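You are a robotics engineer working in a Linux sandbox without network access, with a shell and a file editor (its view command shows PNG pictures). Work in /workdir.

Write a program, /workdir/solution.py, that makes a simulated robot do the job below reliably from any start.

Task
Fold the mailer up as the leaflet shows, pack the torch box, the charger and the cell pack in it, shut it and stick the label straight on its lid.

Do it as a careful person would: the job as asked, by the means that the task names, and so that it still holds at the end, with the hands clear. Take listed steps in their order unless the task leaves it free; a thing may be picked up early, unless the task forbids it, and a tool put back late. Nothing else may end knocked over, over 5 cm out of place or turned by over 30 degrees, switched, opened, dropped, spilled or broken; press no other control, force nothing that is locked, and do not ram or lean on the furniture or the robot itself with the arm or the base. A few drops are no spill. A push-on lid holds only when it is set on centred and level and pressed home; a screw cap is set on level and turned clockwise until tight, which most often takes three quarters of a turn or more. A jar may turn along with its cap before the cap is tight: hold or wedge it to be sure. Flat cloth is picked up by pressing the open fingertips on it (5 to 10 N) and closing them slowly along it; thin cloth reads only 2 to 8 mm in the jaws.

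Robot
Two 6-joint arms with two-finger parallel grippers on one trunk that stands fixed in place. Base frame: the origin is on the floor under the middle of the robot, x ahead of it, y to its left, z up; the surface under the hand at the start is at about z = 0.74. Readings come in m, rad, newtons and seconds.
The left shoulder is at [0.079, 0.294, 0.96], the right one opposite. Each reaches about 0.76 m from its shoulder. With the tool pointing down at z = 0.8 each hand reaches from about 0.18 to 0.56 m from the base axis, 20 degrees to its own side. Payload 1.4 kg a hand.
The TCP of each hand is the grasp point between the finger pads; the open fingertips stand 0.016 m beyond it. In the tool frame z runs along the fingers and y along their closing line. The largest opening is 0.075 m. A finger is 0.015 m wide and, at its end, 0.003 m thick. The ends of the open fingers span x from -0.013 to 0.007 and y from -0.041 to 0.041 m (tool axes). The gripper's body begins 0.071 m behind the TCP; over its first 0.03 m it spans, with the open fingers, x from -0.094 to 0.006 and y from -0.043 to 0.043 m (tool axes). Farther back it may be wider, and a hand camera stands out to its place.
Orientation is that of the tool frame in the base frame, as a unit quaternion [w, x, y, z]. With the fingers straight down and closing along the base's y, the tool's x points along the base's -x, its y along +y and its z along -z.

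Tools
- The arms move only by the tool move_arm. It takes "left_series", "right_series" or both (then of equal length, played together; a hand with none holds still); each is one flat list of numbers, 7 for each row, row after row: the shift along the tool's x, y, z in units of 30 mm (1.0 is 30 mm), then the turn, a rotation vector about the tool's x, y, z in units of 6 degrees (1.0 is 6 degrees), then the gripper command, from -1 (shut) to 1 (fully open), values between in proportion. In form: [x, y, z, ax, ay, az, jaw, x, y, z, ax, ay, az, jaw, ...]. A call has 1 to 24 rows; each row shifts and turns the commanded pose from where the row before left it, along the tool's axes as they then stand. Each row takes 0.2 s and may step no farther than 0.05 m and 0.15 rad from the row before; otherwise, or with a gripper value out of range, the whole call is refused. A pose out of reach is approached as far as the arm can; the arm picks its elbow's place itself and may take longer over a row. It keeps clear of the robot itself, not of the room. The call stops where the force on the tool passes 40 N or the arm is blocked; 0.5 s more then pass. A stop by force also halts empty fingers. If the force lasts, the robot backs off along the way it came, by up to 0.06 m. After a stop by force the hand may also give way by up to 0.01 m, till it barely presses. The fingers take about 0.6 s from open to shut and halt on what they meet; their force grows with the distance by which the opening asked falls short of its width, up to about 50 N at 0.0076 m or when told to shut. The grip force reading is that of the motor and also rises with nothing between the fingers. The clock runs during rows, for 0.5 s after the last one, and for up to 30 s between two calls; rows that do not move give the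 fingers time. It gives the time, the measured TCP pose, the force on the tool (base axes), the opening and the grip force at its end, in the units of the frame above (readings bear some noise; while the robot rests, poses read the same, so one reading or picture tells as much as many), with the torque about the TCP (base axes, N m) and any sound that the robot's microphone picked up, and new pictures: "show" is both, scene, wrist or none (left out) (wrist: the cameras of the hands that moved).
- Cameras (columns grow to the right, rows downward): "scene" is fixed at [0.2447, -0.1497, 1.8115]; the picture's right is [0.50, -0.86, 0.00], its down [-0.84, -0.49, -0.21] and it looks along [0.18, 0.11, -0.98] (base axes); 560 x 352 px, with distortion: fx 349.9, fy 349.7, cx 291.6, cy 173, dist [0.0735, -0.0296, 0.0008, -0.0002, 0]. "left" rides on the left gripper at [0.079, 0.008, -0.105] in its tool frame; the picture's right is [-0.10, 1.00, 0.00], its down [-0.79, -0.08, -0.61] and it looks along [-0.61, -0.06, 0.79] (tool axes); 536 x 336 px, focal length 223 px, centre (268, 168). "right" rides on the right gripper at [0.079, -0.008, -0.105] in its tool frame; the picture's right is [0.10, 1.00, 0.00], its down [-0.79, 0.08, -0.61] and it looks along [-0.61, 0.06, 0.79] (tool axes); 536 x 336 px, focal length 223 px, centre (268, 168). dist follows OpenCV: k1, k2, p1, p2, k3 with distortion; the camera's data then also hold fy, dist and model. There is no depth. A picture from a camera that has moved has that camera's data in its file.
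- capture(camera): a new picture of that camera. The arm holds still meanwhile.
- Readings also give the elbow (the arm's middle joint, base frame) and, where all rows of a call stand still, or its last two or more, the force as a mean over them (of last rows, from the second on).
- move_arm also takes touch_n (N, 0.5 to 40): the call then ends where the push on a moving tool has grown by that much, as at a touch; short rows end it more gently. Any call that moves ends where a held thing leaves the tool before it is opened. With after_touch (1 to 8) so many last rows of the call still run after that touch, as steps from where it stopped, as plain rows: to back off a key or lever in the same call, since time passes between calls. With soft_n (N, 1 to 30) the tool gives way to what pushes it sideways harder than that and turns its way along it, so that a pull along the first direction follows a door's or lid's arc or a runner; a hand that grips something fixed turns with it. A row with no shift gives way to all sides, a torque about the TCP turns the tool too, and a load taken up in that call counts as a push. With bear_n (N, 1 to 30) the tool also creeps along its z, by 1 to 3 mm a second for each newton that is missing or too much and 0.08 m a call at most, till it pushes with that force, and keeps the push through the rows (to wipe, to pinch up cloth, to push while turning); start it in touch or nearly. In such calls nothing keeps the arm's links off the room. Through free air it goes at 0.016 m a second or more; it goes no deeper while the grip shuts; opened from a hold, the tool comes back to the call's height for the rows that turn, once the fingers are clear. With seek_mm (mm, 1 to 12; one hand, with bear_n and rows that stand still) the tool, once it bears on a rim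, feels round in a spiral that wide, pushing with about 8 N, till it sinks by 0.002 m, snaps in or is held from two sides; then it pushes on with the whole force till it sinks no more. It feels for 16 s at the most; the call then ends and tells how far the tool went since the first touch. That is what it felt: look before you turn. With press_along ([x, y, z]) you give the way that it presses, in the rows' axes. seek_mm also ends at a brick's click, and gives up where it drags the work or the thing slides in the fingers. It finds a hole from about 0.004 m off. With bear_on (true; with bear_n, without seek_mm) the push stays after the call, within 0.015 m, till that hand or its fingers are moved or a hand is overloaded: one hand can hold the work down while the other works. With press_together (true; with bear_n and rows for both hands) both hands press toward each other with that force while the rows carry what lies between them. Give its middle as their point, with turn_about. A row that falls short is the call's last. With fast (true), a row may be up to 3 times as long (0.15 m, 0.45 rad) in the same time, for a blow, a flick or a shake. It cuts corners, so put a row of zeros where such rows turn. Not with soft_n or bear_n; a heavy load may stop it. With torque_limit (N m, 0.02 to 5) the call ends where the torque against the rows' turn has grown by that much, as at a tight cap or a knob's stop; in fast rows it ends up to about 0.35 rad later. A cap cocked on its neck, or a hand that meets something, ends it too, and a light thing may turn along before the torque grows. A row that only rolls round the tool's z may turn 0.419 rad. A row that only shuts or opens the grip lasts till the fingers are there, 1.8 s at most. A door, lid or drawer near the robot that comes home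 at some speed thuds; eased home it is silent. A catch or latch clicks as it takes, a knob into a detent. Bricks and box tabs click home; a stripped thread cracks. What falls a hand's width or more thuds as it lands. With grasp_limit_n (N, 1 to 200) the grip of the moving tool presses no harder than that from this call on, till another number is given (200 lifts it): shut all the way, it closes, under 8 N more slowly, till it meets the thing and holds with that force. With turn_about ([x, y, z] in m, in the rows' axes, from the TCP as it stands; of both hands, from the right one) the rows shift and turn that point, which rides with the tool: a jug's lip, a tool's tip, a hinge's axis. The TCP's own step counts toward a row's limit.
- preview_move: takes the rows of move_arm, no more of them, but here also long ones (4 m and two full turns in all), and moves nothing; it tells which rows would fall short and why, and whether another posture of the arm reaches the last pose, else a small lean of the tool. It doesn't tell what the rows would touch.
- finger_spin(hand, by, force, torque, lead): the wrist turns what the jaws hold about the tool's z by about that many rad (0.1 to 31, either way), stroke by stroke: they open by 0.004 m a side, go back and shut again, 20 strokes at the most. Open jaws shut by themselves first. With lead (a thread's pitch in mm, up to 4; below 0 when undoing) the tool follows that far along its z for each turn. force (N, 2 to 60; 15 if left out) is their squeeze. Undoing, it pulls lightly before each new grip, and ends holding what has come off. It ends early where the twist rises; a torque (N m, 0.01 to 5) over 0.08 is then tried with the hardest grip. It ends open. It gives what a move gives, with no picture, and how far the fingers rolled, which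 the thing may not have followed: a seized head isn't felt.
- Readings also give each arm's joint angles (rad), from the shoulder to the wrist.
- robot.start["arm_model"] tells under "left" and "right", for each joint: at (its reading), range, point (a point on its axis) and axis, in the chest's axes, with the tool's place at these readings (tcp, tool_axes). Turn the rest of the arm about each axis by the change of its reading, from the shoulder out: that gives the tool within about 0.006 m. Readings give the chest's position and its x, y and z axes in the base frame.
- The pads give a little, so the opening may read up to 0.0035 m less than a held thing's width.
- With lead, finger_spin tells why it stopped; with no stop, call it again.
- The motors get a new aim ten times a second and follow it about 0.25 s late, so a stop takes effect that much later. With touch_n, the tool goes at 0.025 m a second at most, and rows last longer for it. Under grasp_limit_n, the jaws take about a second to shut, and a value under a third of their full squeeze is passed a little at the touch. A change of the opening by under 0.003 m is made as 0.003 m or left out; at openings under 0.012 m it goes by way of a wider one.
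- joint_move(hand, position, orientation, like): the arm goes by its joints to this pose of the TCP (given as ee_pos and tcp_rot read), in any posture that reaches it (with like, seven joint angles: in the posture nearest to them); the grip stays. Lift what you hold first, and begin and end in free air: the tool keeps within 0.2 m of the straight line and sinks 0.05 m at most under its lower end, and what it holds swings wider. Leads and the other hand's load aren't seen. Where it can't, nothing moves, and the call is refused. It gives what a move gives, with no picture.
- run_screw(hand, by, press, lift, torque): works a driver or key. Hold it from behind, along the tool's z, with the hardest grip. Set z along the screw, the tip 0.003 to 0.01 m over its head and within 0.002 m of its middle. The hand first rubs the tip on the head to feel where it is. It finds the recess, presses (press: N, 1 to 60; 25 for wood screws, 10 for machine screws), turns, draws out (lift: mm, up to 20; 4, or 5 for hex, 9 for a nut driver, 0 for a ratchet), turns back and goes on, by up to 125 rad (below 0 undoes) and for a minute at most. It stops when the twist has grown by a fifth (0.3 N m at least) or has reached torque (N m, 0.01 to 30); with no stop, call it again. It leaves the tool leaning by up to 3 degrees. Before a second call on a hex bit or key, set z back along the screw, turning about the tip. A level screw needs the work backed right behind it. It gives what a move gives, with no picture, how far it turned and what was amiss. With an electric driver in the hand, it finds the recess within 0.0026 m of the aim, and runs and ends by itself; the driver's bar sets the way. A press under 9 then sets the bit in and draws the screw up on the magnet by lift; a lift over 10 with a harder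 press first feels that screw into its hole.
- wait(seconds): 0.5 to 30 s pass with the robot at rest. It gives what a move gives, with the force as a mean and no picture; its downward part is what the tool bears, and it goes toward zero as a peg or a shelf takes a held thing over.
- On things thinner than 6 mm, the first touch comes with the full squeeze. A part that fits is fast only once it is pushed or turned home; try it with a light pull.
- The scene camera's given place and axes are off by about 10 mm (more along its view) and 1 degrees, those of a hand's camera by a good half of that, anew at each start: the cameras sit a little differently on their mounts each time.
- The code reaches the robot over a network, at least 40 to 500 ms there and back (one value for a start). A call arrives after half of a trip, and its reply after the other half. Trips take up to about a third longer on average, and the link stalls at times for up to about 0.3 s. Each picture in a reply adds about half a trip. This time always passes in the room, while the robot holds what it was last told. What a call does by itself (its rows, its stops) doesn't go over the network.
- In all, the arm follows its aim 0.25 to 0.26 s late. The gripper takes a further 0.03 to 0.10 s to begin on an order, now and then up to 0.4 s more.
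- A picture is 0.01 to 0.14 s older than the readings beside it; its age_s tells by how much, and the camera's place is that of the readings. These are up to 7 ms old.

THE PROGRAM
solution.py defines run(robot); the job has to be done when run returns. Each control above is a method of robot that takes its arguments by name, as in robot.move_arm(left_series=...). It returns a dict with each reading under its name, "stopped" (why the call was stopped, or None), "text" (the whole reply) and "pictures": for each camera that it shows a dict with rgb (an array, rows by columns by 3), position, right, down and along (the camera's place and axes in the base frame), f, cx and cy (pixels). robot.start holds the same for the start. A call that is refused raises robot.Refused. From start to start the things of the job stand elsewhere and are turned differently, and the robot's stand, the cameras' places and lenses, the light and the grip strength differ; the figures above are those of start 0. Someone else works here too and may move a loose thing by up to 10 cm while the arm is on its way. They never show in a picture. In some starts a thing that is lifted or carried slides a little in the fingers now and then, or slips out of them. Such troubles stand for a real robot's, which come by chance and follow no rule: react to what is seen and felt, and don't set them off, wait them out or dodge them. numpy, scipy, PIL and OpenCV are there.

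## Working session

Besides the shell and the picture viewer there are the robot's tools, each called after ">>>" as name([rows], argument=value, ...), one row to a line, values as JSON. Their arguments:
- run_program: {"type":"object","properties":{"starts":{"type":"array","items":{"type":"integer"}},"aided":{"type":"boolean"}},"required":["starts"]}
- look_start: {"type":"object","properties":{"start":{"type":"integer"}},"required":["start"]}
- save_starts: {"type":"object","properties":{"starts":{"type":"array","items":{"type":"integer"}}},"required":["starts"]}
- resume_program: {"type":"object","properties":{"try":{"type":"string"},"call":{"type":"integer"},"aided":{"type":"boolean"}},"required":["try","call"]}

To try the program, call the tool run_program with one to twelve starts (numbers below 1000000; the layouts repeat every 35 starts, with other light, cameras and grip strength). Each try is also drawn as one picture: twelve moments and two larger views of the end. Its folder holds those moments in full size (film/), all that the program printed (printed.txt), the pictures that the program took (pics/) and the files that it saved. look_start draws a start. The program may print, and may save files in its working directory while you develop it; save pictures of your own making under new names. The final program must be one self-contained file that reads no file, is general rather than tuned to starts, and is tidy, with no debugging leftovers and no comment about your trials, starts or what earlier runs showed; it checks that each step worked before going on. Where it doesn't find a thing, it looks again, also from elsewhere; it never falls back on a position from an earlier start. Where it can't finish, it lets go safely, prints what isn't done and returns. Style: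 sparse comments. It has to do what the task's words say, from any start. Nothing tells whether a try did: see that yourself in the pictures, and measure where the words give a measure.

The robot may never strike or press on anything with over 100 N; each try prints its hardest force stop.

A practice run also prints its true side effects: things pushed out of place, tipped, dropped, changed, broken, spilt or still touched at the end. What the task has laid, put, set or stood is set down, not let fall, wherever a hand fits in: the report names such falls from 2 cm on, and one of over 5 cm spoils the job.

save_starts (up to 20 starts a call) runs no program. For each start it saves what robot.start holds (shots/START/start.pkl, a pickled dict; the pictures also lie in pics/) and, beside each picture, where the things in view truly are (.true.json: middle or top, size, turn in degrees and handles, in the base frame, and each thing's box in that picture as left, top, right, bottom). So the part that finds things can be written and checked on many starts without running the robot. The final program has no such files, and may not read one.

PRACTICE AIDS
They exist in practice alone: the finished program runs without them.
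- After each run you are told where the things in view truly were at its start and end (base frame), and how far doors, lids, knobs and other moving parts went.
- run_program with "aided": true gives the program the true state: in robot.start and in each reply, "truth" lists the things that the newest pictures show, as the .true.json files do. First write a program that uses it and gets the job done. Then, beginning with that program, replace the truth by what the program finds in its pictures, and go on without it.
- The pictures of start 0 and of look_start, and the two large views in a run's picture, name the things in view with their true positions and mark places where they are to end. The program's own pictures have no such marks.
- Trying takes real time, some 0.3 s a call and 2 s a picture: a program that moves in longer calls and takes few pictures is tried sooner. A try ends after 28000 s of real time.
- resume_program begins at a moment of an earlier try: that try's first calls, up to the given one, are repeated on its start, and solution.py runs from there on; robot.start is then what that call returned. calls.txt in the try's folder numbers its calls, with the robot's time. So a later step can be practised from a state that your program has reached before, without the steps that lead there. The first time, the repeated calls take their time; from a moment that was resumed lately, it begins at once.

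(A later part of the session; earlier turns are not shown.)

```bash
cd /workdir; cat card.py world.py see.py xl.py
```

```text
# The mailer: panel -> (parent, hinge point, way out from the hinge, outline), flat, in mm; u is right, v toward the lid.
def box(u0, u1, v0, v1):
    return [(u0, v0), (u1, v0), (u1, v1), (u0, v1)]


def blank():
    panels = {'floor': (None, (0, 0), (0, 1), box(-98.3, 98.3, -61.5, 61.5)),
              'F': ('floor', (0, -61.5), (0, -1), box(-95, 95, -123.5, -61.5)),
              'B': ('floor', (0, 61.5), (0, 1), box(-95, 95, 61.5, 124.2)),
              'lid': ('B', (0, 124.2), (0, 1), box(-87, 87, 124.2, 244)),
              'tuck': ('lid', (0, 244), (0, 1), [(82, 244), (82, 283), (76, 295), (64, 302),
                                                 (-64, 302), (-76, 295), (-82, 283), (-82, 244)])}
    ear = vec([95, 65], [148, 65], [151, 68], [151, 107], [127, 120.5], [95, 123])
    wing = vec([87, 127], [100, 131], [112, 140], [125, 156], [140, 179], [140, 221], [87, 239])
    for s, n in ((-1, 'L'), (1, 'R')):
        for name, parent, outline in ((n + 'o', 'floor', box(98.3, 161.4, -62.5, 62.5)),
                                      (n + 't', n + 'o', box(161.4, 168.1, -60, 60)),
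                                      (n + 'i', n + 't', [(168.1, -59), (228.5, -56.5), (228.5, 56.5), (168.1, 59)]),
                                      (f'e{n}B', 'B', ear), (f'e{n}F', 'F', ear * [1, -1]), ('w' + n, 'lid', wing)):
            outline = np.array(outline, float)
            panels[name] = (parent, (s * outline[0, 0], 0), (s, 0), outline * [s, 1])
    return {k: (p, vec(*h, 1.5) / 1000, np.cross(vec(*d, 0), EZ), np.c_[o, np.full(len(o), 1.5)] / 1000)
            for k, (p, h, d, o) in panels.items()}


PANELS = blank()


def about(point, turn):
    R = rot(turn)
    return frame(point - R @ point, R)


def fold(angles):
    """Each panel's motion from the flat blank, for hinge angles in degrees."""
    out = {None: np.eye(4)}
    for name, (parent, point, axis, _) in PANELS.items():
        out[name] = out[parent] @ about(point, axis * rad(angles.get(name, 0)))
    del out[None]
    return out


OUTLINES = np.array([np.resize(o[:, :2], (len(o), 2))[np.linspace(0, len(o) - 0.01, 8).astype(int)] for *_, o in PANELS.values()])


def card_gap(balls, M, angles):
    """The room between each ball and each panel."""
    back = np.array([inv(M @ T) for T in fold(angles).values()])
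    p = np.einsum('kij,...j->...ki', back[:, :3, :3], balls[..., :3]) + back[:, :3, 3]
    edge = np.roll(OUTLINES, -1, 1) - OUTLINES
    d = p[..., None, :2] - OUTLINES
    along = np.clip((d * edge).sum(-1) / ((edge * edge).sum(-1) + 1e-12), 0, 1)
    side = edge[..., 0] * d[..., 1] - edge[..., 1] * d[..., 0]
    outside = (side > 0).any(-1) & (side < 0).any(-1)
    beside = norm(d - along[..., None] * edge, axis=-1).min(-1) * outside
    return np.hypot(beside, p[..., 2] - 0.0015) - 0.0015 - balls[..., 3:]


def block_gap(balls, P, size):
    """The room between each ball and a block that stands at P."""
    p = np.abs(apply(inv(P), balls[..., :3]) - EZ * size[2] / 2) - np.array(size) / 2
    return norm(np.maximum(p, 0), axis=-1) - balls[..., 3]


OTHER = {'left': 'right', 'right': 'left'}
SIZE = {'torch box': (0.04, 0.072, 0.026), 'charger': (0.032, 0.08, 0.022), 'cell pack': (0.036, 0.052, 0.024),
        'feeder': (0.12, 0.142, 0.078)}
TABLE = 0.74


def reach(hand, T):
    return min(trunk_gap(T), ik(hand, T)[1] / 5)


class Stuck(Exception):
    pass


class Room(Rig):
    """Knows where things are, and leads the arms round them."""

    def __init__(self, robot):
        super().__init__(robot)
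        self.M, self.angle, self.things = None, {}, {}
        self.load = {h: np.zeros((0, 4)) for h in HANDS}

    def arm(self, hand, T, jaw):
        return np.vstack([body(hand, T, jaw), placed(T, self.load[hand])])

    def room(self, hand, poses, jaw):
        """For each pose, the least room between the arm and anything else."""
        balls = np.array([self.arm(hand, T, jaw) for T in poses])
        mate = OTHER[hand]
        gaps = [gap(balls, self.arm(mate, self.cmd[mate], self.jaw[mate])),
                (balls[..., 2] - balls[..., 3]).min(-1) - TABLE - 0.005]
        if self.M is not None:
            gaps.append(card_gap(balls[:, :-3], self.M, self.angle).min(axis=(1, 2)))
        gaps += [block_gap(balls, P, SIZE[name]).min(-1) for name, P in self.things.items()]
        return np.min(gaps, axis=0)

    def route(self, hand, goal, jaw, margin=0.025):
        """Poses that lead to the goal, and by how much they miss the margin."""
        start = self.cmd[hand]
        ends = self.room(hand, [start, goal], jaw)
        out = EY * SIDE[hand]

        def lay(stops):
            q = [ik(hand, T)[0] for T in stops]
            path = []
            for a, b, T in zip(q, q[1:], stops[1:]):
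                n = int(np.abs(b - a).max() / 0.09) + 1
                path += [fk(hand, a + (b - a) * i / n) for i in range(1, n)] + [T]
            return path

        def shortfall(path):
            room = self.room(hand, path, jaw)
            away = [[spread(T, E) for T in path] for E in (start, goal)]
            need = np.minimum(margin, (ends[:, None] + 0.2 * np.array(away)).min(0) - 0.003)
            return max(0, (need - room).max(), (min(0.004, reach(hand, goal)) - min(reach(hand, T) for T in path)) * 3)

        lifts = [vec(-x, 0, z) + out * y for x in (0, 0.05) for y in (0, 0.08, 0.16) for z in (0, 0.05, 0.11)][1:]
        off = lambda T: [frame(d) @ T for d in lifts] + [T @ frame(-EZ * 0.07)]
        rest = [aside(hand, z) for z in (0.88, 0.95)]
        leave, come = ([[]] + [[T] for T in off(E) if reach(hand, T) > 0.005 and self.room(hand, [T], jaw)[0] > min(margin, e + 0.008)]
                       for E, e in zip((start, goal), ends))
        ways = [[start, *a, *m, *b, goal] for a in leave for b in come for m in [[]] + [[T] for T in rest]]
        q = {id(T): ik(hand, T)[0] for way in ways for T in way}
        ways.sort(key=lambda way: sum(norm((q[id(a)] - q[id(b)]) * [2, 2, 2, 1, 1, 0.5]) for a, b in zip(way, way[1:])))
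        best = (np.inf, None)
        for way in ways[:12] + ways[12::max(1, len(ways) // 70)]:
            path = lay(way)
            best = min(best, (shortfall(path), path), key=lambda b: b[0])
            if best[0] == 0:
                break
        return best

    def travel(self, jaw=None, show=None, **goals):
        """Through free air to the goals, one arm after the other."""
        jaws = {h: self.jaw[h] if jaw is None else jaw[h] if isinstance(jaw, dict) else jaw for h in goals}
        order = sorted(goals, key=lambda h: -self.room(h, [goals[h]], jaws[h])[0])
        if len(order) == 2 and gap(self.arm(order[0], goals[order[0]], 0), self.arm(order[1], self.cmd[order[1]], 0)) < 0.02:
            self.travel(**{order[1]: aside(order[1])})
        for hand in order:
            miss, path = self.route(hand, goals[hand], max(jaws[hand], self.jaw[hand]))
            if miss > 0.002:
                print('ROUTE', hand, 'misses by %.3f' % miss)
            self.move(step=0.04, turn=0.14, show=show if hand == order[-1] else None, **{hand: [(T, jaws[hand]) for T in path]})
        return self.last


def aside(hand, z=0.93):
    return frame([0.31, 0.34 * SIDE[hand], z], DOWN)


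NAMES = list(PANELS)
HINGES = NAMES[1:]
SLOTS = [np.array(box(87.5, 93, 19, 45), float) * [a, b] for a in (-1, 1) for b in (-1, 1)]


def rim(spacing=0.007):
    """Points along the panels' edges: place, way out, and panel."""
    out = []
    loops = [(k, PANELS[name][3][:, :2], 1) for k, name in enumerate(NAMES)] + [(0, slot / 1000, -1) for slot in SLOTS]
    for k, loop, sign in loops:
        for a, b in zip(loop, np.roll(loop, -1, 0)):
            n, normal = int(norm(b - a) / spacing), unit([b[1] - a[1], a[0] - b[0], 0])
            normal *= sign * np.sign(normal[:2] @ (a - loop.mean(0)))
            out += [[*(a + (b - a) * (i + 0.5) / n), 0.0015, *normal, k, sign < 0] for i in range(n)]
    out = np.array(out)
    return out[:, :3], out[:, 3:6], out[:, 6].astype(int), out[:, 7] > 0


RIM, RIM_OUT, RIM_PANEL, RIM_SLOT = rim()


def lineage(name):
    return [name] + lineage(PANELS[name][0]) if name else []


CARRIES = np.array([[hinge in lineage(name) for hinge in HINGES] for name in NAMES])


def frames(M, angles):
    return np.array([M @ T for T in fold(angles).values()])


def strike(F, origin, rays):
    """How far along each ray each panel is met."""
    o = np.einsum('kji,kj->ki', F[:, :3, :3], origin - F[:, :3, 3])
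    d = np.einsum('kji,nj->nki', F[:, :3, :3], rays)
    t = (0.0015 - o[:, 2]) / (d[..., 2] + 1e-12)
    p = (o + t[..., None] * d)[..., None, :2] - OUTLINES
    edge = np.roll(OUTLINES, -1, 1) - OUTLINES
    side = edge[..., 0] * p[..., 1] - edge[..., 1] * p[..., 0]
    return np.where(((side > 0).any(-1) & (side < 0).any(-1)) | (t < 0), np.inf, t)


def colour_cast(picture):
    rgb = cv2.GaussianBlur(np.float32(picture['rgb']) + 1, (0, 0), 1.5)
    hue = np.log(rgb[..., 0] / rgb[..., 2])[rgb.mean(2) > 70]
    low = np.percentile(hue, 15)
    return np.median(hue[(hue > low - 0.1) & (hue < low + 0.17)])


class Shot:
    """A picture whose camera stands at T."""

    def __init__(self, picture, T, cast):
        self.T, self.rgb = T, np.float32(picture['rgb']) + 1
        self.f, self.centre = vec(picture['f'], picture.get('fy', picture['f'])), vec(picture['cx'], picture['cy']) - 0.5
        self.dist = vec(*picture.get('dist', [0] * 5))
        soft = cv2.GaussianBlur(self.rgb, (0, 0), 0.8)
        self.light = self.rgb.mean(2)
        self.tan = self.rgb[..., 0] - self.rgb[..., 2] * np.float32(np.exp(cast))
        self.hue = np.log(soft[..., 0] / soft[..., 2]) - np.float32(cast)
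        self.card = (self.hue > 0.22) & (self.hue < 0.8) & (self.light > 20)
        dark = (soft.mean(2) < 0.55 * np.percentile(self.light, 60)) & ~self.card
        self.dark = cv2.morphologyEx(np.uint8(dark), cv2.MORPH_OPEN, np.ones((5, 5)))

    def project(self, X):
        c = apply(inv(self.T), X)
        x = c[..., :2] / np.maximum(c[..., 2:], 0.005)
        k1, k2, p1, p2, _ = self.dist
        r, a, b = np.minimum((x * x).sum(-1, keepdims=True), 2), x[..., :1], x[..., 1:]
        x = x * (1 + k1 * r + k2 * r * r) + np.concatenate([2 * p1 * a * b + p2 * (r + 2 * a * a), p1 * (r + 2 * b * b) + 2 * p2 * a * b], -1)
        return x * self.f + self.centre

    def rays(self, px):
        K = vec([self.f[0], 0, self.centre[0]], [0, self.f[1], self.centre[1]], [0, 0, 1])
        x = cv2.undistortPoints(np.reshape(px, (-1, 1, 2)).astype(float), K, self.dist)[:, 0]
        return np.c_[x, np.ones(len(x))] @ self.T[:3, :3].T

    def sample(self, image, px, outside=np.nan):
        px = np.float32(px).reshape(len(px), -1, 2)
        return cv2.remap(np.float32(image), px, None, cv2.INTER_LINEAR, borderValue=outside)

    def edges(self, F):
        """The visible rim points: index, place, pixel, normal in the picture, and whether no card lies behind."""
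        P, eye = F[RIM_PANEL], self.T[:3, 3]
        X, out, up = np.einsum('nij,nj->ni', P[:, :3, :3], RIM) + P[:, :3, 3], np.einsum('nij,nj->ni', P[:, :3, :3], RIM_OUT), P[:, :3, 2]
        to_eye = (eye - X) / norm(eye - X, axis=1, keepdims=True)
        facing, edge_shows = (up * to_eye).sum(1), (out * to_eye).sum(1) > 0
        X = X + up * (0.0015 * np.sign(facing) * np.where(edge_shows, 0.5, 1))[:, None]
        px = self.project(X)
        size = np.array(self.light.shape[::-1])
        i = np.flatnonzero((np.abs(facing) > 0.12) & ((X - eye) @ self.T[:3, 2] > 0.03) & (px > 4).all(1) & (px < size - 5).all(1))
        if not len(i):
            return i, X[i], px[i], px[i], i > 0
        X, out, up, px = X[i], out[i], up[i], px[i]
        along = self.project(X + 0.001 * np.cross(up, out)) - px
        normal = along[:, ::-1] * [1, -1] / norm(along, axis=1, keepdims=True)
        normal *= np.sign((normal * (self.project(X + 0.001 * out) - px)).sum(1, keepdims=True))
        depth = (X - eye) @ self.T[:3, 2]
        inner, outer = (strike(F, eye, self.rays(px + normal * s)) for s in (-2, 3))
        seen = inner.argmin(1) == RIM_PANEL[i]
        free = np.isinf(outer.min(1))
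        behind = F[outer.argmin(1)]
        apart = np.abs(((X - behind[:, :3, 3]) * behind[:, :3, 2]).sum(1) - 0.0015) > 0.008
        bent = np.abs((behind[:, :3, 2] * up).sum(1)) < 0.9
        keep = seen & np.isfinite(inner.min(1)) & (free | RIM_SLOT[i] | ((apart | bent) & (outer.min(1) > depth - 0.008)))
        return i[keep], X[keep], px[keep], normal[keep], (free | RIM_SLOT[i])[keep]

    def seek(self, px, normal, free, span):
        """How far along its normal each edge lies in the picture, and how much to trust that."""
        s = np.arange(-span - 5, span + 5.1, 0.5)
        line = px[:, None] + s[:, None] * normal[:, None]
        beside = normal[:, None, ::-1] * [1, -1]
        tan, light = (sum(self.sample(image, line + k * beside) for k in (-1, 0, 1)) / 3 for image in (self.tan, self.light))
        card, dark = self.sample(self.card, line, 0), self.sample(self.dark, line, 1)
        at = lambda a, k: a[:, 10 + k:a.shape[1] - 10 + k]
        outline = (at(tan, -3) - at(tan, 3)) / (0.38 * at(light, -6)) * at(card, -5) * (1 - at(dark, 6)) * (1 - at(dark, 10))
        outline *= at(tan, 5) < 0.6 * at(tan, -5)
        shade = 2 * np.abs(np.log(at(light, -3) / at(light, 3))) * at(card, -6) * at(card, 8)
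        strength = np.nan_to_num(np.where(free[:, None], outline, shade))
        peak = (strength[:, 1:-1] >= strength[:, :-2]) & (strength[:, 1:-1] >= strength[:, 2:])
        score = np.minimum(strength[:, 1:-1], 0.6) * peak * np.exp(-0.7 * (s[11:-11] / span) ** 2)
        j, n = score.argmax(1) + 1, np.arange(len(px))
        a, b, c = strength[n, j - 1], strength[n, j], strength[n, j + 1]
        trust = np.where(free, b > 0.4, 0.3 * (b > 0.22)) * (score.max(1) > 0)
        return s[j + 10] + 0.25 * (a - c) / np.minimum(a - 2 * b + c, -1e-6), trust

    def slopes(self, X, px, normal):
        """How each edge moves across the picture with its point."""
        return np.stack([((self.project(X + 1e-4 * e) - px) * normal).sum(1) for e in np.eye(3)], 1) / 1e-4


def shifted(T, x, pivot):
    return frame(x[:3]) @ about(pivot, x[3:6]) @ T


def pose_of(picture):
    U, _, V = np.linalg.svd(np.c_[picture['right'], picture['down'], picture['along']])
    return frame(picture['position'], U @ V)


TIP = vec(0.003, 0, 0.016)
np.set_printoptions(precision=4,suppress=True,linewidth=170)
def aim(az,tilt,roll=0): return rot(EZ*rad(az))@rot(-EY*rad(tilt))@DOWN@rot(EZ*rad(roll))
def tipat(p,R,tip=TIP): return frame(np.array(p)-R@tip,R)
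def truth(r): return {t['name']:t for t in (r['truth']['things'] if isinstance(r['truth'],dict) else r['truth'])}
SHORT={'left inner wall':'Li','left wall top':'Lt','left outer wall':'Lo','right inner wall':'Ri','right wall top':'Rt','right outer wall':'Ro','front wall':'F','back wall':'B','lid':'lid','tuck flap':'tuck','left front ear':'eLF','right front ear':'eRF','left back ear':'eLB','right back ear':'eRB','left lid wing':'wL','right lid wing':'wR'}
def angles(r):
    t=truth(r); s=' '.join(f"{v}={t['mailer '+k]['now']:.0f}" for k,v in SHORT.items() if 'mailer '+k in t and abs(t['mailer '+k]['now'])>.5)
    if 'mailer' in t: s+=' |%.0f %.0f %.0f y%.0f t%.0f'%(*(np.array(t['mailer']['centre'])*1000),t['mailer']['yaw'],t['mailer']['tilt'])
    return s
def trueM(r):
    t=truth(r)['mailer']; return frame([*t['centre'][:2],.74],rot(EZ*rad(t['yaw'])))
def log(g,h,M,tag=''):
    T=g.pose(h); print(tag,h[0],'%.0f %.0f %.1f'%tuple(apply(inv(M)@T,TIP)*1000),'c %.0f %.0f %.0f'%tuple(apply(inv(M)@g.cmd[h],TIP)*1000),'F %.0f %.0f %.0f'%tuple(M[:3,:3].T@g.force(h)),angles(g.last) if 'truth' in g.last else '')

def ori(back, lean_back=0, lean_side=0):
    """Fingers down, slanted side toward azimuth `back` (deg, mailer frame: 0=+u, 90=+v); leaning away from it by lean_back; tip swung to the left of it by lean_side."""
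    return rot(EZ*rad(back))@rot(EX*rad(lean_side))@rot(-EY*rad(lean_back))@DOWN
def mk(M):
    def at(u,v,z,R,tip=TIP): return M@tipat(vec(u,v,z)/1000,R,tip)
    return at
def margins(h,ws):
    return round(min(ik(h,w[0] if isinstance(w,tuple) else w)[1] for w in ws),2)
def slide(g,M,G):
    a=wrap(np.arctan2(G[1,0],G[0,0])-np.arctan2(M[1,0],M[0,0]))
    d=M[:3,:3].T@rot(-EZ*a/2)@EY
    P={h:vec(0,.01,0)+SIDE[h]*.09*d for h in HANDS}
    R={'left':aim(-20,10),'right':aim(20,10)}
    W=lambda Q,z,k=1:{h:tipat(apply(Q,P[h]*k+EZ*z),R[h]) for h in HANDS}
    g.travel(jaw=0,**W(M,.05))
    g.move(**W(M,.012),step=.015); g.move(**W(M,-.008),step=.005)
    off={h:apply(inv(M)@g.pose(h),TIP)-P[h] for h in HANDS}
    g.move(**{h:[W(blend(M,G,s),-.008,1.05)[h] for s in (.25,.5,.75,1)] for h in HANDS},step=.01,rest=1)
    for i in range(2):
        e={h:(apply(G,P[h]+off[h])-apply(g.pose(h),TIP))*[1,1,0] for h in HANDS}
        g.move(**{h:frame(e[h])@g.cmd[h] for h in HANDS},step=.005,rest=1)
    g.move(**{h:frame(EZ*.003)@g.pose(h) for h in HANDS},step=.01)
    g.move(**W(G,.1),show='both')
_play=Rig.play
def play(self,paths,show=None,*a,**o):
    r=_play(self,paths,show,*a,**o)
    t=[l for l in r['text'].split('\n') if any(k in l for k in ('stopped','reach','sound','heard'))]
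    if t: print('   !',' / '.join(t)[:230].replace('out of reach, approached as far as the arm can',''))
    return r
Rig.play=play
def tipz(g,h,M,tp=TIP): return apply(inv(M)@g.pose(h),tp)[2]*1000
def mkf(M):
    at=mk(M)
    def fat(h,u,v,z,R,F,tip=TIP): return forcing(h,at(u,v,z,R,tip),M[:3,:3]@vec(*F),tip)
    return at,fat
LONG={v:k for k,v in SHORT.items()}
def ang(g,k):
    t=truth(g.last)
    if 'mailer '+LONG[k] not in t:
        for c in ('scene','left','right'):
            t=truth(g.robot.capture(camera=c))
            if 'mailer '+LONG[k] in t: break
    return t.get('mailer '+LONG[k],{'now':np.nan})['now']
import pickle
CMDS=[]; RESUME=None
_play2=Rig.play
def play2(self,*a,**o):
    r=_play2(self,*a,**o)
    CMDS.append((r['time'],{h:self.cmd[h].tolist() for h in HANDS},dict(self.jaw)))
    if r['time']: pickle.dump(CMDS,open('cmds.pkl','wb'))
    return r
Rig.play=play2
_init=Rig.__init__
def init(self,robot):
    _init(self,robot)
    if RESUME and robot.start['time']: self.cmd={h:np.array(RESUME[0][h]) for h in HANDS}; self.jaw=dict(RESUME[1])
Rig.__init__=init
```

```bash
cd /workdir; cat job.py
```

```text
JOBS = []
PALM = vec(0.003, 0, -0.071)
FLIP_U, FLIP_Y = np.diag([-1., 1, 1]), np.diag([1., -1, 1])


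class Job(Room):
    def __init__(self, robot):
        super().__init__(robot)
        self.g = self
        JOBS.append(self)

    def look(self, show='both'):
        g = self.g
        t = truth(g.last)
        if 'mailer' not in t: t = truth(g.robot.capture(camera='scene'))
        if 'mailer' in t: self.M = frame([*t['mailer']['centre'][:2], .74], rot(EZ * rad(t['mailer']['yaw'])))
        self.angle.update({v: t['mailer ' + k]['now'] for k, v in SHORT.items() if 'mailer ' + k in t})
        for k in ('torch box', 'charger', 'cell pack', 'label'):
            if k in t and k != getattr(self, 'held', None):
                P = frame([*t[k]['centre'][:2], .74], rot(EZ * rad(t[k]['yaw'])))
                self.things['feeder' if k == 'label' else k] = P @ frame(EY * 0.0235 * (k == 'label'))

    def at(self, hand, u, v, z, turn, finger=0, push=(0, 0, 0)):
        """Command for a fingertip at (u, v, z) mm that pushes with `push`; given for the left hand, mirrored for the right."""
        p, R, tip, push = vec(u, v, z) / 1000, ori(*turn), TIP + EY * finger / 1000, vec(*push)
        if hand == 'right':
            p, R, tip, push = FLIP_U @ p, FLIP_U @ R @ FLIP_Y, FLIP_Y @ tip, FLIP_U @ push
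        return forcing(hand, self.M @ frame(p - R @ tip, R), self.M[:3, :3] @ push, tip)

    def settle(self, hand, T, tries=2, within=0.002):
        """Corrects the command until the measured pose is T."""
        g = self.g
        for _ in range(tries):
            D = inv(g.pose(hand)) @ T
            if norm(D[:3, 3]) > within or norm(rotvec(D[:3, :3])) > 0.02:
                self.go(hand, g.cmd[hand] @ D, step=0.01)

    def track(self, hand, T, jaw=None, limit=0.06, **options):
        """Moves toward T and carries over the lead that the command has over the loaded arm."""
        g = self.g
        lead = inv(g.pose(hand)) @ g.cmd[hand]
        lead = blend(np.eye(4), lead, min(1, limit / max(norm(lead[:3, 3]), 1e-6)))
        return self.go(hand, (T @ lead, g.jaw[hand] if jaw is None else jaw), **{'step': 0.01, **options})

    def adopt(self, hand, T):
        """The held mailer is where the hand has got to, instead of T."""
        D = self.g.pose(hand) @ inv(T)
        p, turn = apply(D, T[:3, 3]), rotvec(D[:3, :3])[2]
        self.M = frame((p - T[:3, 3]) * [1, 1, 0]) @ about(T[:3, 3], EZ * turn) @ self.M

    def tip(self, hand, finger=0):
        p = apply(inv(self.M) @ self.g.pose(hand), TIP + EY * finger / 1000 * SIDE[hand]) * 1000
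        return p * [SIDE[hand], 1, 1]

    def go(self, hand, way, **options):
        return self.g.move(**{hand: way}, **options)

    def land(self, hand, u, v, turn, finger=0):
        self.go(hand, self.at(hand, u, v, 18, turn, finger), step=0.02)
        self.go(hand, self.at(hand, u, v, -8, turn, finger), step=0.005, rest=1)
        return self.tip(hand, finger)[2]

    def pin(self, hand, u, v, turn, force=20):
        self.land(hand, u, v, turn)
        self.go(hand, forcing(hand, self.g.pose(hand), -EZ * force, TIP), step=0.012)
        log(self.g, hand, self.M, 'pin')

    def unpin(self, hand, rise=0.04):
        T = self.g.pose(hand)
        self.go(hand, [frame(EZ * 0.003) @ T, frame(EZ * rise) @ T], step=0.02)

    def lift_ear(self, hand, name, v):
        turn, f = (90, 15, -12), 35
        at = lambda u, z: self.at(hand, u, v, z, turn, f)
        for _ in range(4):
            z = self.land(hand, -165, v, turn, f)
            self.go(hand, [at(-165, z - 3), at(-121, z - 3)], step=0.008)
            self.go(hand, [at(-117, z + 20), at(-105, z + 45)], step=0.03)
            self.go(hand, at(-175, z + 45), step=0.02, show='wrist'); log(self.g, hand, self.M, 'ear')
            if ang(self.g, name) > 14:
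                return True

    def raise_back(self):
        g, L, R = self.g, 'left', 'right'
        self.look()
        g.travel(left=self.at(L, -165, 85, 50, (90, 15, -12), 35), right=self.at(R, -25, 25, 50, (90, 22, -15)), jaw=dict(left=0.07, right=0))
        self.pin(R, -25, 25, (90, 22, -15))
        self.lift_ear(L, 'eLB', 85)
        turn, f, v = (90, -8, -42), 20, 92
        self.go(L, (self.at(L, -190, v, 40, turn, f), 0.04))
        z = self.land(L, -172, v, turn, f)
        self.go(L, [self.at(L, u, v, z + 1, turn, f) for u in (-165, -116)], step=0.008)
        G = self.at(L, -104, v, z + 12, turn)
        self.go(L, (G, 0), step=0.004, rest=3, grasp_limit_n=30); log(g, L, self.M, 'grip %.4f' % g.width(L))
        swing = lambda a: self.M @ fold({'B': a})['B'] @ inv(self.M) @ G
        self.go(L, [swing(a) for a in (15, 30, 45, 60, 45, 25)], step=0.008, turn=0.08)
        self.go(L, [(swing(25), 0.02), swing(25), swing(25) @ frame(-EZ * 0.07)], step=0.015, show='both'); log(g, L, self.M, 'off')

    def fold_back(self):
        g, L, R = self.g, 'left', 'right'
        self.unpin(R)
        self.look()
        low = (0, -7, 42)
        g.travel(left=self.at(L, -190, 170, 70, (90, 20, -55)), right=self.at(R, -50, -42, 50, low), jaw=0)
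        self.pin(R, -50, -42, low)
        r, turn = 135, (90, 20, -55)
        self.go(L, [self.at(L, u, 61.5 + r, z, turn) for u, z in ((-175, 20), (-160, 3), (-80, 3))], step=0.01); log(g, L, self.M, 'in')

        def arc(a):
            k = np.interp(a, [25, 60], [0, 1])
            return self.at(L, -80 + 22 * min(1, a / 60), 61.5 + r * np.cos(rad(a)), r * np.sin(rad(a)) + 3, (90, 20 * max(0, 1 - a / 60), -55 - 15 * k))
        self.go(L, [arc(a) for a in (10, 20, 30, 45, 60, 75, 90, 105, 122)], step=0.02, show='scene'); log(g, L, self.M, 122)
        g.move(left=[arc(130), arc(135), arc(146)], right=[frame(EZ * 0.004) @ g.pose(R), self.at(R, -70, -42, 20, low), self.at(R, -200, -42, 40, low)], step=0.03, show='scene'); log(g, L, self.M, 146)
        self.look()
        press = lambda z, force=0, u=-45: self.at(R, u, 24, z, (90, 5, -25), 0, (0, -0.2 * force, -force))
        self.go(R, [self.at(R, -200, 0, 110, (50, 0, 0)), press(110, 0, -150), press(90), press(50)], step=0.035, show='both'); log(g, R, self.M, 'above')
        for force in (5, 12, 20, 28):
            self.go(R, press(30, force), step=0.012, show='wrist'); log(g, R, self.M, force)
        self.go(R, [press(50), press(110), press(150, 0, -220)], step=0.03)
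        self.go(L, [arc(a) for a in (135, 115, 90, 70)] + [self.at(L, -190, 110, 130, (90, 15, -55))], step=0.02, show='both'); log(g, L, self.M, 'back')

    def fold_front(self, home):
        g, L, R = self.g, 'left', 'right'
        self.look()
        B = self.angle['B']

        def lid(a, n=5, u=-20):
            return self.at(R, u, 61.5 + 150 * np.cos(rad(a)) - n * np.sin(rad(a)), 150 * np.sin(rad(a)) + n * np.cos(rad(a)), (90, 50, 0))

        def hold(tilt, bend, r=34):
            p = apply(about(vec(0, 0.0615, 0), -EX * rad(tilt)) @ fold({'F': bend})['F'], [0, -0.0615 - r / 1000, 0.0015]) * 1000
            return self.at(L, -50, p[1], p[2], (0, 10, 90 - tilt - bend))
        g.travel(left=self.at(L, -200, -60, 220, (0, 10, 25)), right=lid(B, 90, -60), jaw=dict(left=0.075, right=0))
        self.go(R, lid(B, 15))
        self.go(R, [lid(a) for a in (B - 15, B - 30, 22)], step=0.012)
        self.go(R, [frame(EZ * 0.19) @ lid(22), self.at(R, -230, 120, 260, (90, 30, 0))], step=0.04, show='both'); log(g, R, self.M, 'over')
        t = B - 8
        self.go(L, [hold(t, 0, 100), hold(t, 0)], step=0.025, show='both'); log(g, L, self.M, 'around')
        self.go(L, (hold(t, 0), 0), rest=4, grasp_limit_n=30); log(g, L, self.M, 'grip %.4f' % g.width(L))
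        way, start = [], self.M
        for s in (0.2, 0.4, 0.6, 0.8, 1):
            self.M = blend(start, home, s)
            way.append(hold(t * (1 - s), s * t))
        self.go(L, way + [hold(0, 85), frame(-EZ * 0.014) @ hold(0, 85)], step=0.02, show='both'); log(g, L, self.M, 'down')
        self.adopt(L, hold(0, 85))
        self.press_front()

    def press_front(self):
        g, L, R = self.g, 'left', 'right'
        pin = (90, 18, -25)
        g.travel(right=self.at(R, -40, 15, 70, pin))
        self.pin(R, -40, 15, pin)

        def arc(a, r=47, force=4.5):
            s, c = np.sin(rad(a)), np.cos(rad(a))
            return self.at(L, -45, -61.5 - r * c, r * s + 2, (0, 10, 10), -15, (0, force * s, force * c))
        self.go(L, [(arc(88, 36, 3), 0.03)] + [arc(a) for a in (90, 105, 120, 135, 148)], step=0.015, rest=1); log(g, L, self.M, 'over')
        self.go(L, [arc(120, 50, 0), (arc(85, 55, 0), 0.05), arc(80, 100, 0)], step=0.02, show='both'); log(g, L, self.M, 'back')
        self.unpin(R, 0.08)

    def hold(self, hand):
        """Takes the front wall by its faces, to keep the mailer still."""
        g = self.g
        at = lambda v, z: self.at(hand, -38, v, z, (0, 28, 0))
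        g.travel(jaw=0.075, **{hand: at(-72, 90)})
        self.go(hand, at(-68, 28), step=0.02)
        self.go(hand, (at(-61.5, 28), 0), step=0.003, rest=8, grasp_limit_n=30); log(g, hand, self.M, 'hold %.4f' % g.width(hand))
        T = at(-61.5, self.tip(hand)[2] + 1)
        self.go(hand, T)
        self.settle(hand, T); log(g, hand, self.M, 'held')
        self.angle['F'], self.grip = 90, (hand, inv(self.M) @ g.pose(hand))

    def let_go(self, hand, jaw=0.04):
        T = self.g.cmd[hand]
        self.go(hand, [(T, jaw), T, T, frame(EZ * 0.07) @ T], step=0.025)

    def ear_way(self, hand, wall, psi, rho=38):
        s = 1 if wall == 'B' else -1
        p = apply(fold(self.angle)[wall], vec(-95 - rho * np.cos(rad(psi)), s * (61.5 + (20 if s > 0 else 30)), 1.5 + rho * np.sin(rad(psi))) / 1000) * 1000
        if s > 0:
            turn = [np.interp(psi, [20, 90, 130], c) for c in ((70, 45, 20), (15, 40, 42), (-48, -15, 15))]
        else:
            turn = (0, 32, np.interp(psi, [0, 90], [10, 0]))
        return self.at(hand, *p, turn)

    def fold_ears(self, hand):
        g, n = self.g, hand[0].upper()
        way = lambda *a: self.ear_way(hand, *a)
        g.travel(jaw=0, **{hand: frame(EZ * 0.06) @ way('F', -30)})
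        self.go(hand, [way('F', a) for a in (-30, 0, 30, 60, 90, 115, 140, 165, 190)], step=0.012, show='wrist'); log(g, hand, self.M, 'F')
        self.go(hand, [way('F', 150), frame(EZ * 0.05) @ way('F', 130)], step=0.015, show='wrist'); log(g, hand, self.M, 'F off')
        self.angle[f'e{n}F'] = 90
        self.go(hand, [self.at(hand, -180, 0, 90, (40, 25, -25)), way('B', -10, 100), way('B', -30)], step=0.03)
        self.go(hand, [way('B', a) for a in (0, 20, 40, 60, 80, 100, 120, 135, 150, 165, 185)], step=0.012, show='wrist'); log(g, hand, self.M, 'B')
        self.go(hand, [way('B', 160), way('B', 130), way('B', 130) @ frame(-EZ * 0.08)], step=0.015, show='both'); log(g, hand, self.M, 'B off')
        self.angle[f'e{n}B'] = 90

    def nudge_back(self, hand):
        """Pushes the back wall upright again, from behind the lid."""
        arc = lambda a, u=-65: self.at(hand, u, 61.5 + 110 * np.cos(rad(a)), 110 * np.sin(rad(a)) + 3, (90, 20, -55))
        a = self.angle['B'] - 15
        self.go(hand, [self.at(hand, -200, 60, 110, (70, 25, -40)), arc(a, -175), arc(a)], step=0.03)
        self.go(hand, [arc(a + 25), arc(95)], step=0.015); log(self.g, hand, self.M, 'nudge')
        self.go(hand, [arc(62), arc(62, -185), self.at(hand, -200, 60, 110, (70, 25, -40))], step=0.03, show='both'); log(self.g, hand, self.M, 'nudged')
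        self.angle['B'] = 74

    def follow(self):
        hand, T = self.grip
        self.adopt(hand, self.M @ T)

    def roll_side(self, hand):
        g, n = self.g, hand[0].upper()
        low, v = (90, 25, -22), -8
        g.travel(jaw=0, **{hand: self.at(hand, -250, v, 60, low)})
        z = self.land(hand, -248, v, low)
        self.go(hand, [self.at(hand, -248, v, z - 3, low), self.at(hand, -213, v, z - 3, low)], step=0.008)
        self.go(hand, [self.at(hand, u, v, z + h, low) for u, h in ((-207, 15), (-185, 35), (-160, 52), (-135, 58))], step=0.025, show='wrist'); log(g, hand, self.M, 'lift')

        def up(a, r=70, force=3):
            s, c = np.sin(rad(a)), np.cos(rad(a))
            return self.at(hand, -101 - r * c, v, r * s + 2, (90, 25, np.interp(a, [10, 90], [-40, -62])), 0, (force * s, 0, force * c))
        self.go(hand, [self.at(hand, -210, v, 80, low), self.at(hand, -265, v, 50, low)], step=0.03, show='wrist'); log(g, hand, self.M, 'out')
        self.follow()
        self.go(hand, [up(2, 160, 0), up(3, 73, 0)], step=0.02, show='wrist'); log(g, hand, self.M, 'in')
        self.go(hand, [up(a) for a in (15, 30, 45)], step=0.015, show='wrist'); log(g, hand, self.M, 'up')
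        self.follow()
        self.go(hand, [up(65, 74), up(90, 74)], step=0.015, show='both'); log(g, hand, self.M, 'up')

        def roll(lean, jaw, z, force=4, u=-100):
            return self.at(hand, u, v, z, (90, 25 + 7 * (1 - lean / 65), -lean), jaw / 2, (force, 0, -3 * (lean < 60))), jaw / 1000
        self.go(hand, [up(45, 105, 0), roll(62, 70, 36, 0, -190)], step=0.03, rest=1, show='wrist'); log(g, hand, self.M, 'back')
        self.follow()
        for A in ([(62, 70, 36, 0, -135), (62, 70, 38)], [(45, 62, 40)], [(25, 55, 40)], [(10, 48, 35), (0, 36, 28, 2)]):
            self.go(hand, [roll(*a) for a in A], step=0.012, show='both'); log(g, hand, self.M, A[-1][0])
        for _ in range(12):
            if self.tip(hand)[2] < 38:
                break
            g.last = g.robot.wait(seconds=8); log(g, hand, self.M, 'wait')
        self.follow()
        T = self.at(hand, -95, v, 22, (90, 32, 0))
        for _ in range(6):
            self.go(hand, (T, 0), step=0.005, rest=6, grasp_limit_n=15, show='wrist'); log(g, hand, self.M, 'pinch %.4f' % g.width(hand))
            if g.width(hand) < 0.0105 and not g.last['stopped']:
                break

    def lock(self, hand):
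        """Pinches the rolled wall and presses its tabs home with the palm."""
        g = self.g
        at = lambda v, z, lean, force=0: forcing(hand, self.at(hand, -95, v, z, (90, lean, 0)), -EZ * force, PALM)
        clicks = g.clicks
        self.go(hand, (at(30, 22, 50), 0), step=0.006, rest=4, grasp_limit_n=10, show='wrist'); log(g, hand, self.M, 'lean %.4f' % g.width(hand))
        for _ in range(4):
            if g.width(hand) < 0.0105:
                break
            self.go(hand, (at(30, 22, 50), 0), rest=6, grasp_limit_n=25, show='wrist'); log(g, hand, self.M, 'pinch %.4f' % g.width(hand))
        for force in (8, 18, 26, 30, 33, 36):
            self.go(hand, (at(30, 14, 50, force), 0), step=0.01, rest=5, grasp_limit_n=10, show='wrist'); log(g, hand, self.M, 'palm %d' % force)
            if g.clicks > clicks + 1 or g.last['stopped']:
                break
        T = at(30, 20, 50)
        self.go(hand, [T, (T, 0.04), T, frame(EZ * 0.07) @ T], step=0.02, show='both'); log(g, hand, self.M, 'off')
        return g.clicks > clicks

    def hold_side(self, hand, z=25):
        """Takes a locked side wall by its faces."""
        g = self.g
        at = lambda z: self.at(hand, -95, -8, z, (90, 32, 0))
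        g.travel(jaw=0.04, **{hand: at(95)})
        self.go(hand, at(z), step=0.02)
        self.go(hand, (at(z), 0), rest=6, grasp_limit_n=30); log(g, hand, self.M, 'hold %.4f' % g.width(hand))
        self.grip = hand, inv(self.M) @ g.pose(hand)

    def carry(self, goal):
        """Slides the held mailer to `goal`."""
        hand, T = self.grip
        self.go(hand, [frame(EZ * 0.002) @ blend(self.M, goal, s) @ T for s in (0.25, 0.5, 0.75, 1)], step=0.02)
        self.settle(hand, goal @ T)
        self.follow()

    def riding(self, hand, panel, G, **angles):
        """The pose G, given for the upright lid, carried along with `panel`."""
        return self.M @ fold({'B': 87, **angles})[panel] @ inv(fold({'B': 90})[panel]) @ inv(self.M) @ G

    def fold_wings(self):
        g, L, R = self.g, 'left', 'right'

        def pose(hand, wing, lid, rise=0):
            name = 'w' + hand[0].upper()
            return self.riding(hand, name, self.at(hand, -124, 61.5, 146, (0, 30, 0)), lid=lid, **{name: wing}) @ frame(-EZ * rise)
        both = lambda *way, jaw=0: {h: [(pose(h, *w), jaw) for w in way] for h in HANDS}
        lid = self.angle['lid']
        g.travel(jaw=0.05, **{h: pose(h, 5, lid, 0.06) for h in HANDS})
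        g.move(**both((5, lid), jaw=0.05), step=0.02, show='both'); log(g, 'left', self.M, 'around')
        g.move(**both((5, lid)), rest=6, grasp_limit_n=25); log(g, 'left', self.M, 'grip %.4f %.4f' % (g.width('left'), g.width('right')))
        g.move(**both(*[(w, 7) for w in (20, 40, 60, 80, 94)]), step=0.012, show='both'); log(g, 'left', self.M, 'in')
        g.move(**both((95, 15), (94, 30), (92, 44), (92, 51)), step=0.012, rest=3, show='both'); log(g, 'left', self.M, 'down')
        g.move(**both((91, 40), (90, 28)), step=0.012, show='both'); log(g, 'left', self.M, 'eased')
        self.angle.update(wL=85, wR=85, lid=24)
        leave = lambda h: [(pose(h, 90, 28), 0.014)] * 3 + [pose(h, 88, 28, 0.04), self.M @ frame(-EX * SIDE[h] * 0.06) @ inv(self.M) @ pose(h, 80, 25, 0.04)]
        g.move(**{h: leave(h) for h in HANDS}, step=0.015, show='both'); log(g, L, self.M, 'off')

    def tuck_grasp(self, tuck, lid, rise=0):
        return self.riding('left', 'tuck', self.at('left', 35, 61.5, 214, (0, 18, 0)), lid=lid, tuck=tuck) @ frame(-EZ * rise)

    def take_tuck(self):
        g, L = self.g, 'left'
        lid = self.angle['lid']
        g.travel(left=self.tuck_grasp(0, lid, 0.07), jaw=0.06)
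        self.go(L, self.tuck_grasp(0, lid), step=0.02, show='both'); log(g, L, self.M, 'around')
        self.go(L, (self.tuck_grasp(0, lid), 0), rest=6, grasp_limit_n=25); log(g, L, self.M, 'grip %.4f' % g.width(L))

    def fold_tuck(self):
        g, L = self.g, 'left'
        self.go(L, [self.tuck_grasp(a, 23) for a in (15, 30, 45, 62, 45, 30)], step=0.012, show='both'); log(g, L, self.M, 'turned')
        self.go(L, [(self.tuck_grasp(30, 23), 0.03)] * 2 + [self.tuck_grasp(30, 23, 0.055)], step=0.02, show='both'); log(g, L, self.M, 'off')

    def shut_lid(self):
        g, L = self.g, 'left'

        def astride(lid, depth, jaw, behind=0, tilt=0, force=0, along=0):
            p = apply(fold({'B': 90, 'lid': lid})['lid'], vec(5, 244 - depth, -behind) / 1000) * 1000
            return self.at(L, *p, (0, 57, lid - tilt), max(jaw, 6) / 2, (0, along * 0.3, -force - along)), jaw / 1000

        def crease(tuck, force, behind, r=40, tilt=22):
            jaw = (r * np.sin(rad(tuck)) + behind + 3) / np.cos(rad(tilt))
            return astride(22, jaw * np.sin(rad(tilt)) - r * np.cos(rad(tuck)), jaw, behind, tilt, along=force)

        def vee(lid, force):
            return astride(lid, 46, 42, 0, 23, force)
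        self.look()
        g.travel(left=astride(22, -90, 25, 20, 22)[0], jaw=0.025)
        self.go(L, crease(5, 0, 20), step=0.025, show='both'); log(g, L, self.M, 'above')
        for way in ([(28, 0, 15), (45, 2.5, 13), (60, 4, 12)], [(75, 4.5, 10), (90, 4.5, 8)], [(105, 4.5, 6, 42), (118, 4, 4, 44)]):
            self.go(L, [crease(*a) for a in way], step=0.006, show='both'); log(g, L, self.M, way[-1][0])
        self.go(L, [vee(22, 2)], step=0.003, rest=2, show='both'); log(g, L, self.M, 'vee %.4f' % g.width(L))
        if ang(g, 'tuck') < 110: return
        self.go(L, [vee(23, 12), vee(27, 15)], step=0.012, show='both'); log(g, L, self.M, 'loaded')
        self.go(L, [vee(33, 14), vee(42, 10)], step=0.012, show='both'); log(g, L, self.M, 'through')
        if ang(g, 'lid') < 30: return
        self.go(L, [vee(54, 4), vee(68, 5)], step=0.01, show='both'); log(g, L, self.M, 'entered')
        self.go(L, [astride(71, 48, w, 0, tilt, 6) for w, tilt in ((49, 38), (53, 50), (60, 60), (72, 66))], step=0.006, show='both'); log(g, L, self.M, 'tilted')
        self.go(L, [astride(90, 48, 72, 0, 85, 6), astride(90, 48, 72, 0, 85, 16)], step=0.008, rest=3, show='both'); log(g, L, self.M, 'pressed')
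        self.go(L, [astride(90, 48, 72, 10, 85), astride(90, 48, 72, 70, 85)], step=0.015, show='both'); log(g, L, self.M, 'off')

    def item(self, name):
        t = truth(self.g.last)
        for c in ('scene', 'left', 'right'):
            if name not in t: t = truth(self.g.robot.capture(camera=c))
        return frame([*t[name]['centre'][:2], .74], rot(EZ * rad(t[name]['yaw'])))

    def grasp_for(self, hand, P, leans, sides=(0,)):
        """The best way to take an item at P across its width: margin, and the tool's frame on the item."""
        options = []
        for back in (90, -90):
            for lean, side in [(a, b) for a in leans for b in sides]:
                R = ori(back, lean, side)
                G = frame(vec(0, 0, 0.005) - R @ TIP + R[:, 0] * [1, 1, 0] * 0.004, R)
                room = min(min(ik(hand, T)[1], 5 * trunk_gap(T)) for T in (P @ G, frame(EZ * 0.08) @ P @ G))
                options.append((min(room, 0.3) - 1e-3 * leans.index(lean) - 0.01 * abs(side), G))
        return max(options, key=lambda o: o[0])

    def pick(self, hand, name, P, G):
        g, size = self.g, SIZE[name]
        self.things.pop(name, None); self.held = name
        g.travel(jaw=size[0] + 0.028, **{hand: frame(EZ * 0.06) @ P @ G})
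        self.go(hand, frame(EZ * 0.03) @ P @ G, step=0.02)
        self.settle(hand, frame(EZ * 0.03) @ P @ G, tries=1)
        self.go(hand, frame(-EZ * 0.04) @ g.cmd[hand], step=0.007, rest=1)
        table = apply(g.pose(hand), TIP)[2]
        self.go(hand, frame(EZ * 0.004) @ g.pose(hand), step=0.007)
        self.go(hand, (g.cmd[hand], 0), rest=6, grasp_limit_n=12)
        print(name, 'table %.4f' % table, 'tip', apply(inv(P) @ g.pose(hand), TIP), 'w %.4f' % g.width(hand))
        held = inv(frame([*P[:2, 3], table], P[:3, :3])) @ g.pose(hand)
        held = about(apply(held, TIP), EY * np.arcsin(held[2, 1]) * np.sign(held[0, 1])) @ held
        self.load[hand] = placed(inv(held), vec(*[[0, y * (size[1] - size[0]) / 2, size[2] / 2, size[0] / 2] for y in (-1, 0, 1)]))
        self.go(hand, frame(EZ * 0.05) @ g.cmd[hand], step=0.02, show='both')
        return held

    def put(self, hand, name, P, held, height, shove=0):
        g = self.g
        T = P @ held
        start = frame(self.M[:3, 0] * shove) @ T
        g.travel(**{hand: frame(EZ * height) @ start})
        self.settle(hand, frame(EZ * height) @ start, tries=1)
        self.go(hand, frame(EZ * (0.012 - height)) @ g.cmd[hand], step=0.015)
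        if shove:
            self.go(hand, frame(-self.M[:3, 0] * shove) @ g.cmd[hand], step=0.008)
        self.go(hand, frame(-EZ * 0.018) @ g.cmd[hand], step=0.005, rest=1)
        print('put', apply(inv(P) @ g.pose(hand), TIP), apply(held, TIP), g.force(hand))
        self.go(hand, (frame(EZ * 0.003) @ g.cmd[hand], SIZE[name][0] + 0.008), rest=3)
        self.load[hand], self.held = np.zeros((0, 4)), None
        self.go(hand, frame(EZ * height) @ g.cmd[hand], step=0.02, show='both')

    def pack(self, hand, name, u, shove=0):
        g = self.g
        P = self.item(name)
        room, G = self.grasp_for(hand, P, (35, 30, 40))
        if room < 0.1:
            room, G = self.grasp_for(hand, P, (10, 0, 20, -10, 30), (0, 6, -6, 12, -12))
            held = self.pick(hand, name, P, G)
            P = frame([0.39, 0.31 if hand == 'left' else -0.2, 0.74], rot(EZ * rad(-90 + 10 * SIDE[hand])))
            P = max((P, P @ frame(0 * EZ, rot(EZ * np.pi))), key=lambda Q: ik(hand, Q @ held)[1])
            self.put(hand, name, P, held, 0.05)
            P = self.item(name)
            room, G = self.grasp_for(hand, P, (35, 30, 40))
        held = self.pick(hand, name, P, G)
        self.look()
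        self.put(hand, name, self.M @ frame([u / 1000, 0.002, 0.003], rot(EZ * np.pi * (G[1, 0] > 0))), held, 0.08, shove / 1000)
        g.travel(**{hand: aside(hand)}, show='scene'); self.look()
        print(name, 'at', apply(inv(self.M), self.item(name)[:3, 3]), angles(g.last))

    def label_grip(self, P, bend, pitch, lean, jaw=0, back=0):
        """The pose whose lower finger lies under the near left corner of a label at P, turned up by `bend`."""
        b, p, R = rad(bend), rad(pitch), ori(180, lean, pitch - 90)
        tip = vec(-30, -16 - 31.7 * np.cos(b), 31.7 * np.sin(b)) + (13 - back) * vec(0, np.cos(p), -np.sin(p)) + jaw / 2 * vec(0, np.sin(p), np.cos(p))
        return P @ frame(tip / 1000 - R @ TIP, R), jaw / 1000

    def say(self, P, tag):
        g, R = self, 'right'
        t = truth(g.last).get('label', {})
        print(tag, np.round(apply(inv(P) @ g.pose(R), TIP) * 1000), 'c', np.round(apply(inv(P) @ g.cmd[R], TIP) * 1000), 'F', np.round(P[:3, :3].T @ g.force(R)), '%.4f' % g.width(R), [t.get(k) for k in ('centre', 'yaw', 'tilt', 'foot_top_z')], angles(g.last).split('|')[-1])
        return t

    def take_label(self):
        g, R = self.g, 'right'
        P = self.things['feeder'] @ frame([0, -0.0235, 0.075])

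        def ease(pitch, lean, top):
            way = [(-25, pitch, 45, 20), (-25, pitch, 45), (pitch, pitch, 0), (top, top, 0), (top, top, 0, 50)]
            return min(0.04, *(reach(R, self.label_grip(P, b, p, lean, *a)[0]) for b, p, *a in way)) - 1e-4 * (abs(lean - 10) + abs(pitch - 35) + 4 * (88 - top))
        pitch, lean, top = max(((p, a, t) for p in (25, 35, 45, 55, 65, 72) for a in range(-10, 35, 10) for t in (88, 80, 72)), key=lambda o: ease(*o))
        print('label', pitch, lean, top, ease(pitch, lean, top))
        at = lambda *a: self.label_grip(P, a[0], a[1], lean, *a[2:])
        jaw = 18 + 13 * np.tan(rad(pitch)) + 12 / np.cos(rad(pitch))
        jaw = min(jaw, 75)
        g.travel(left=aside('left'), right=at(-14, pitch, jaw, 30)[0], jaw=jaw / 1000)
        self.settle(R, at(-14, pitch, jaw, 30)[0])
        off = g.cmd[R] @ inv(at(-14, pitch, jaw, 30)[0])
        shifted = lambda *way: [(off @ T, w) for T, w in (at(*a) for a in way)]
        self.go(R, shifted((-14, pitch, jaw)), step=0.01, rest=1, show='wrist'); self.say(P, 'around')
        self.go(R, shifted(*[(b, pitch, jaw) for b in np.linspace(0, pitch, 4)]), step=0.005, rest=1, show='wrist'); self.say(P, 'lifted')
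        self.go(R, shifted(*[(pitch, pitch, w) for w in np.linspace(jaw, 0, 7)]), step=0.005, rest=3, grasp_limit_n=40, show='wrist'); self.say(P, 'grip')
        for p, force in [(p, f) for p in (60, 72, 80, 88) for f in (3, 6) if pitch <= p <= top]:
            T = off @ at(p, p)[0]
            self.go(R, forcing(R, T, vec(*(P[:3, :3] @ vec(0, -np.cos(rad(p)), np.sin(rad(p))))) * force, TIP), step=0.008, rest=2, show='wrist')
            if self.say(P, (p, force)).get('tilt', 99) > 8:
                break
        else:
            raise Stuck('label')
        self.go(R, frame(EZ * 0.04) @ g.pose(R), step=0.008, show='wrist'); self.say(P, 'up')
        self.go(R, frame(EZ * 0.03) @ g.cmd[R], step=0.008, show='both'); self.say(P, 'free')
        self.label_lean = lean

    def lay_label(self):
        g, L, R = self.g, 'left', 'right'
        P = self.M @ frame([0.02, 0.002, 0.0645])
        lean = self.label_lean
        self.load[R] = placed(inv(self.label_grip(P, 0, 0, lean)[0]) @ P, vec(*[[u, v, 0, 0.008] for u in (-0.045, 0, 0.045) for v in (-0.045, 0, 0.045)]))

        def slope(a, rise=0, pitch=22):
            far = about(apply(P, [0, 0.0475, 0]), -P[:3, 0] * rad(a))
            return frame(EZ * rise / 1000) @ far @ self.label_grip(P, pitch - a, pitch - a, lean)[0]
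        g.travel(left=self.at(L, -120, -40, 200, (0, 30, 0)), jaw=0)
        g.travel(right=slope(22, 40), show='both'); self.say(P, 'above')
        self.settle(R, slope(22, 40))
        off = g.cmd[R] @ inv(slope(22, 40))
        self.go(R, off @ slope(22, 15), step=0.01, show='both'); self.say(P, 'near')
        self.go(R, off @ slope(22, 0), step=0.004, show='wrist'); self.say(P, 'touch')
        self.go(R, [off @ slope(a) for a in (15, 8, 2)], step=0.004, rest=2, show='both'); self.say(P, 'laid')
        self.load[R] = np.zeros((0, 4))
        press = lambda u, v, z, f=0: forcing(L, self.at(L, 20 + u, 2 + v, z, (90, 5, -28)), -EZ * f, TIP)
        g.travel(left=press(-25, 28, 100))
        self.go(L, [press(-25, 28, 75), press(-25, 28, 64), press(-25, 28, 64, 10)], step=0.008, rest=2, show='both'); self.say(P, 'held')
        T = off @ slope(2)
        up = frame(EZ * 0.006)
        self.go(R, (up @ T, 0.014), rest=3, show='wrist'); self.say(P, 'open')
        self.go(R, frame(-P[:3, 1] * 0.04) @ up @ T, step=0.005, show='wrist'); self.say(P, 'out')
        self.go(R, frame(-P[:3, 1] * 0.05 + EZ * 0.04) @ up @ T, step=0.01, show='wrist'); self.say(P, 'away')
        self.go(L, [press(-25, 28, 64), press(-25, 28, 80)], step=0.01, show='both'); self.say(P, 'free')
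        g.travel(right=aside(R))
        for u, v in ((0, 32), (32, 32), (32, 0), (0, 0), (-32, 0), (-32, -32), (0, -32), (32, -32)):
            self.go(L, [press(u, v, 80), press(u, v, 64), press(u, v, 64, 10), press(u, v, 64, 10), press(u, v, 64), press(u, v, 80)], step=0.012)
        g.travel(left=aside(L), show='both'); self.say(P, 'end')
```

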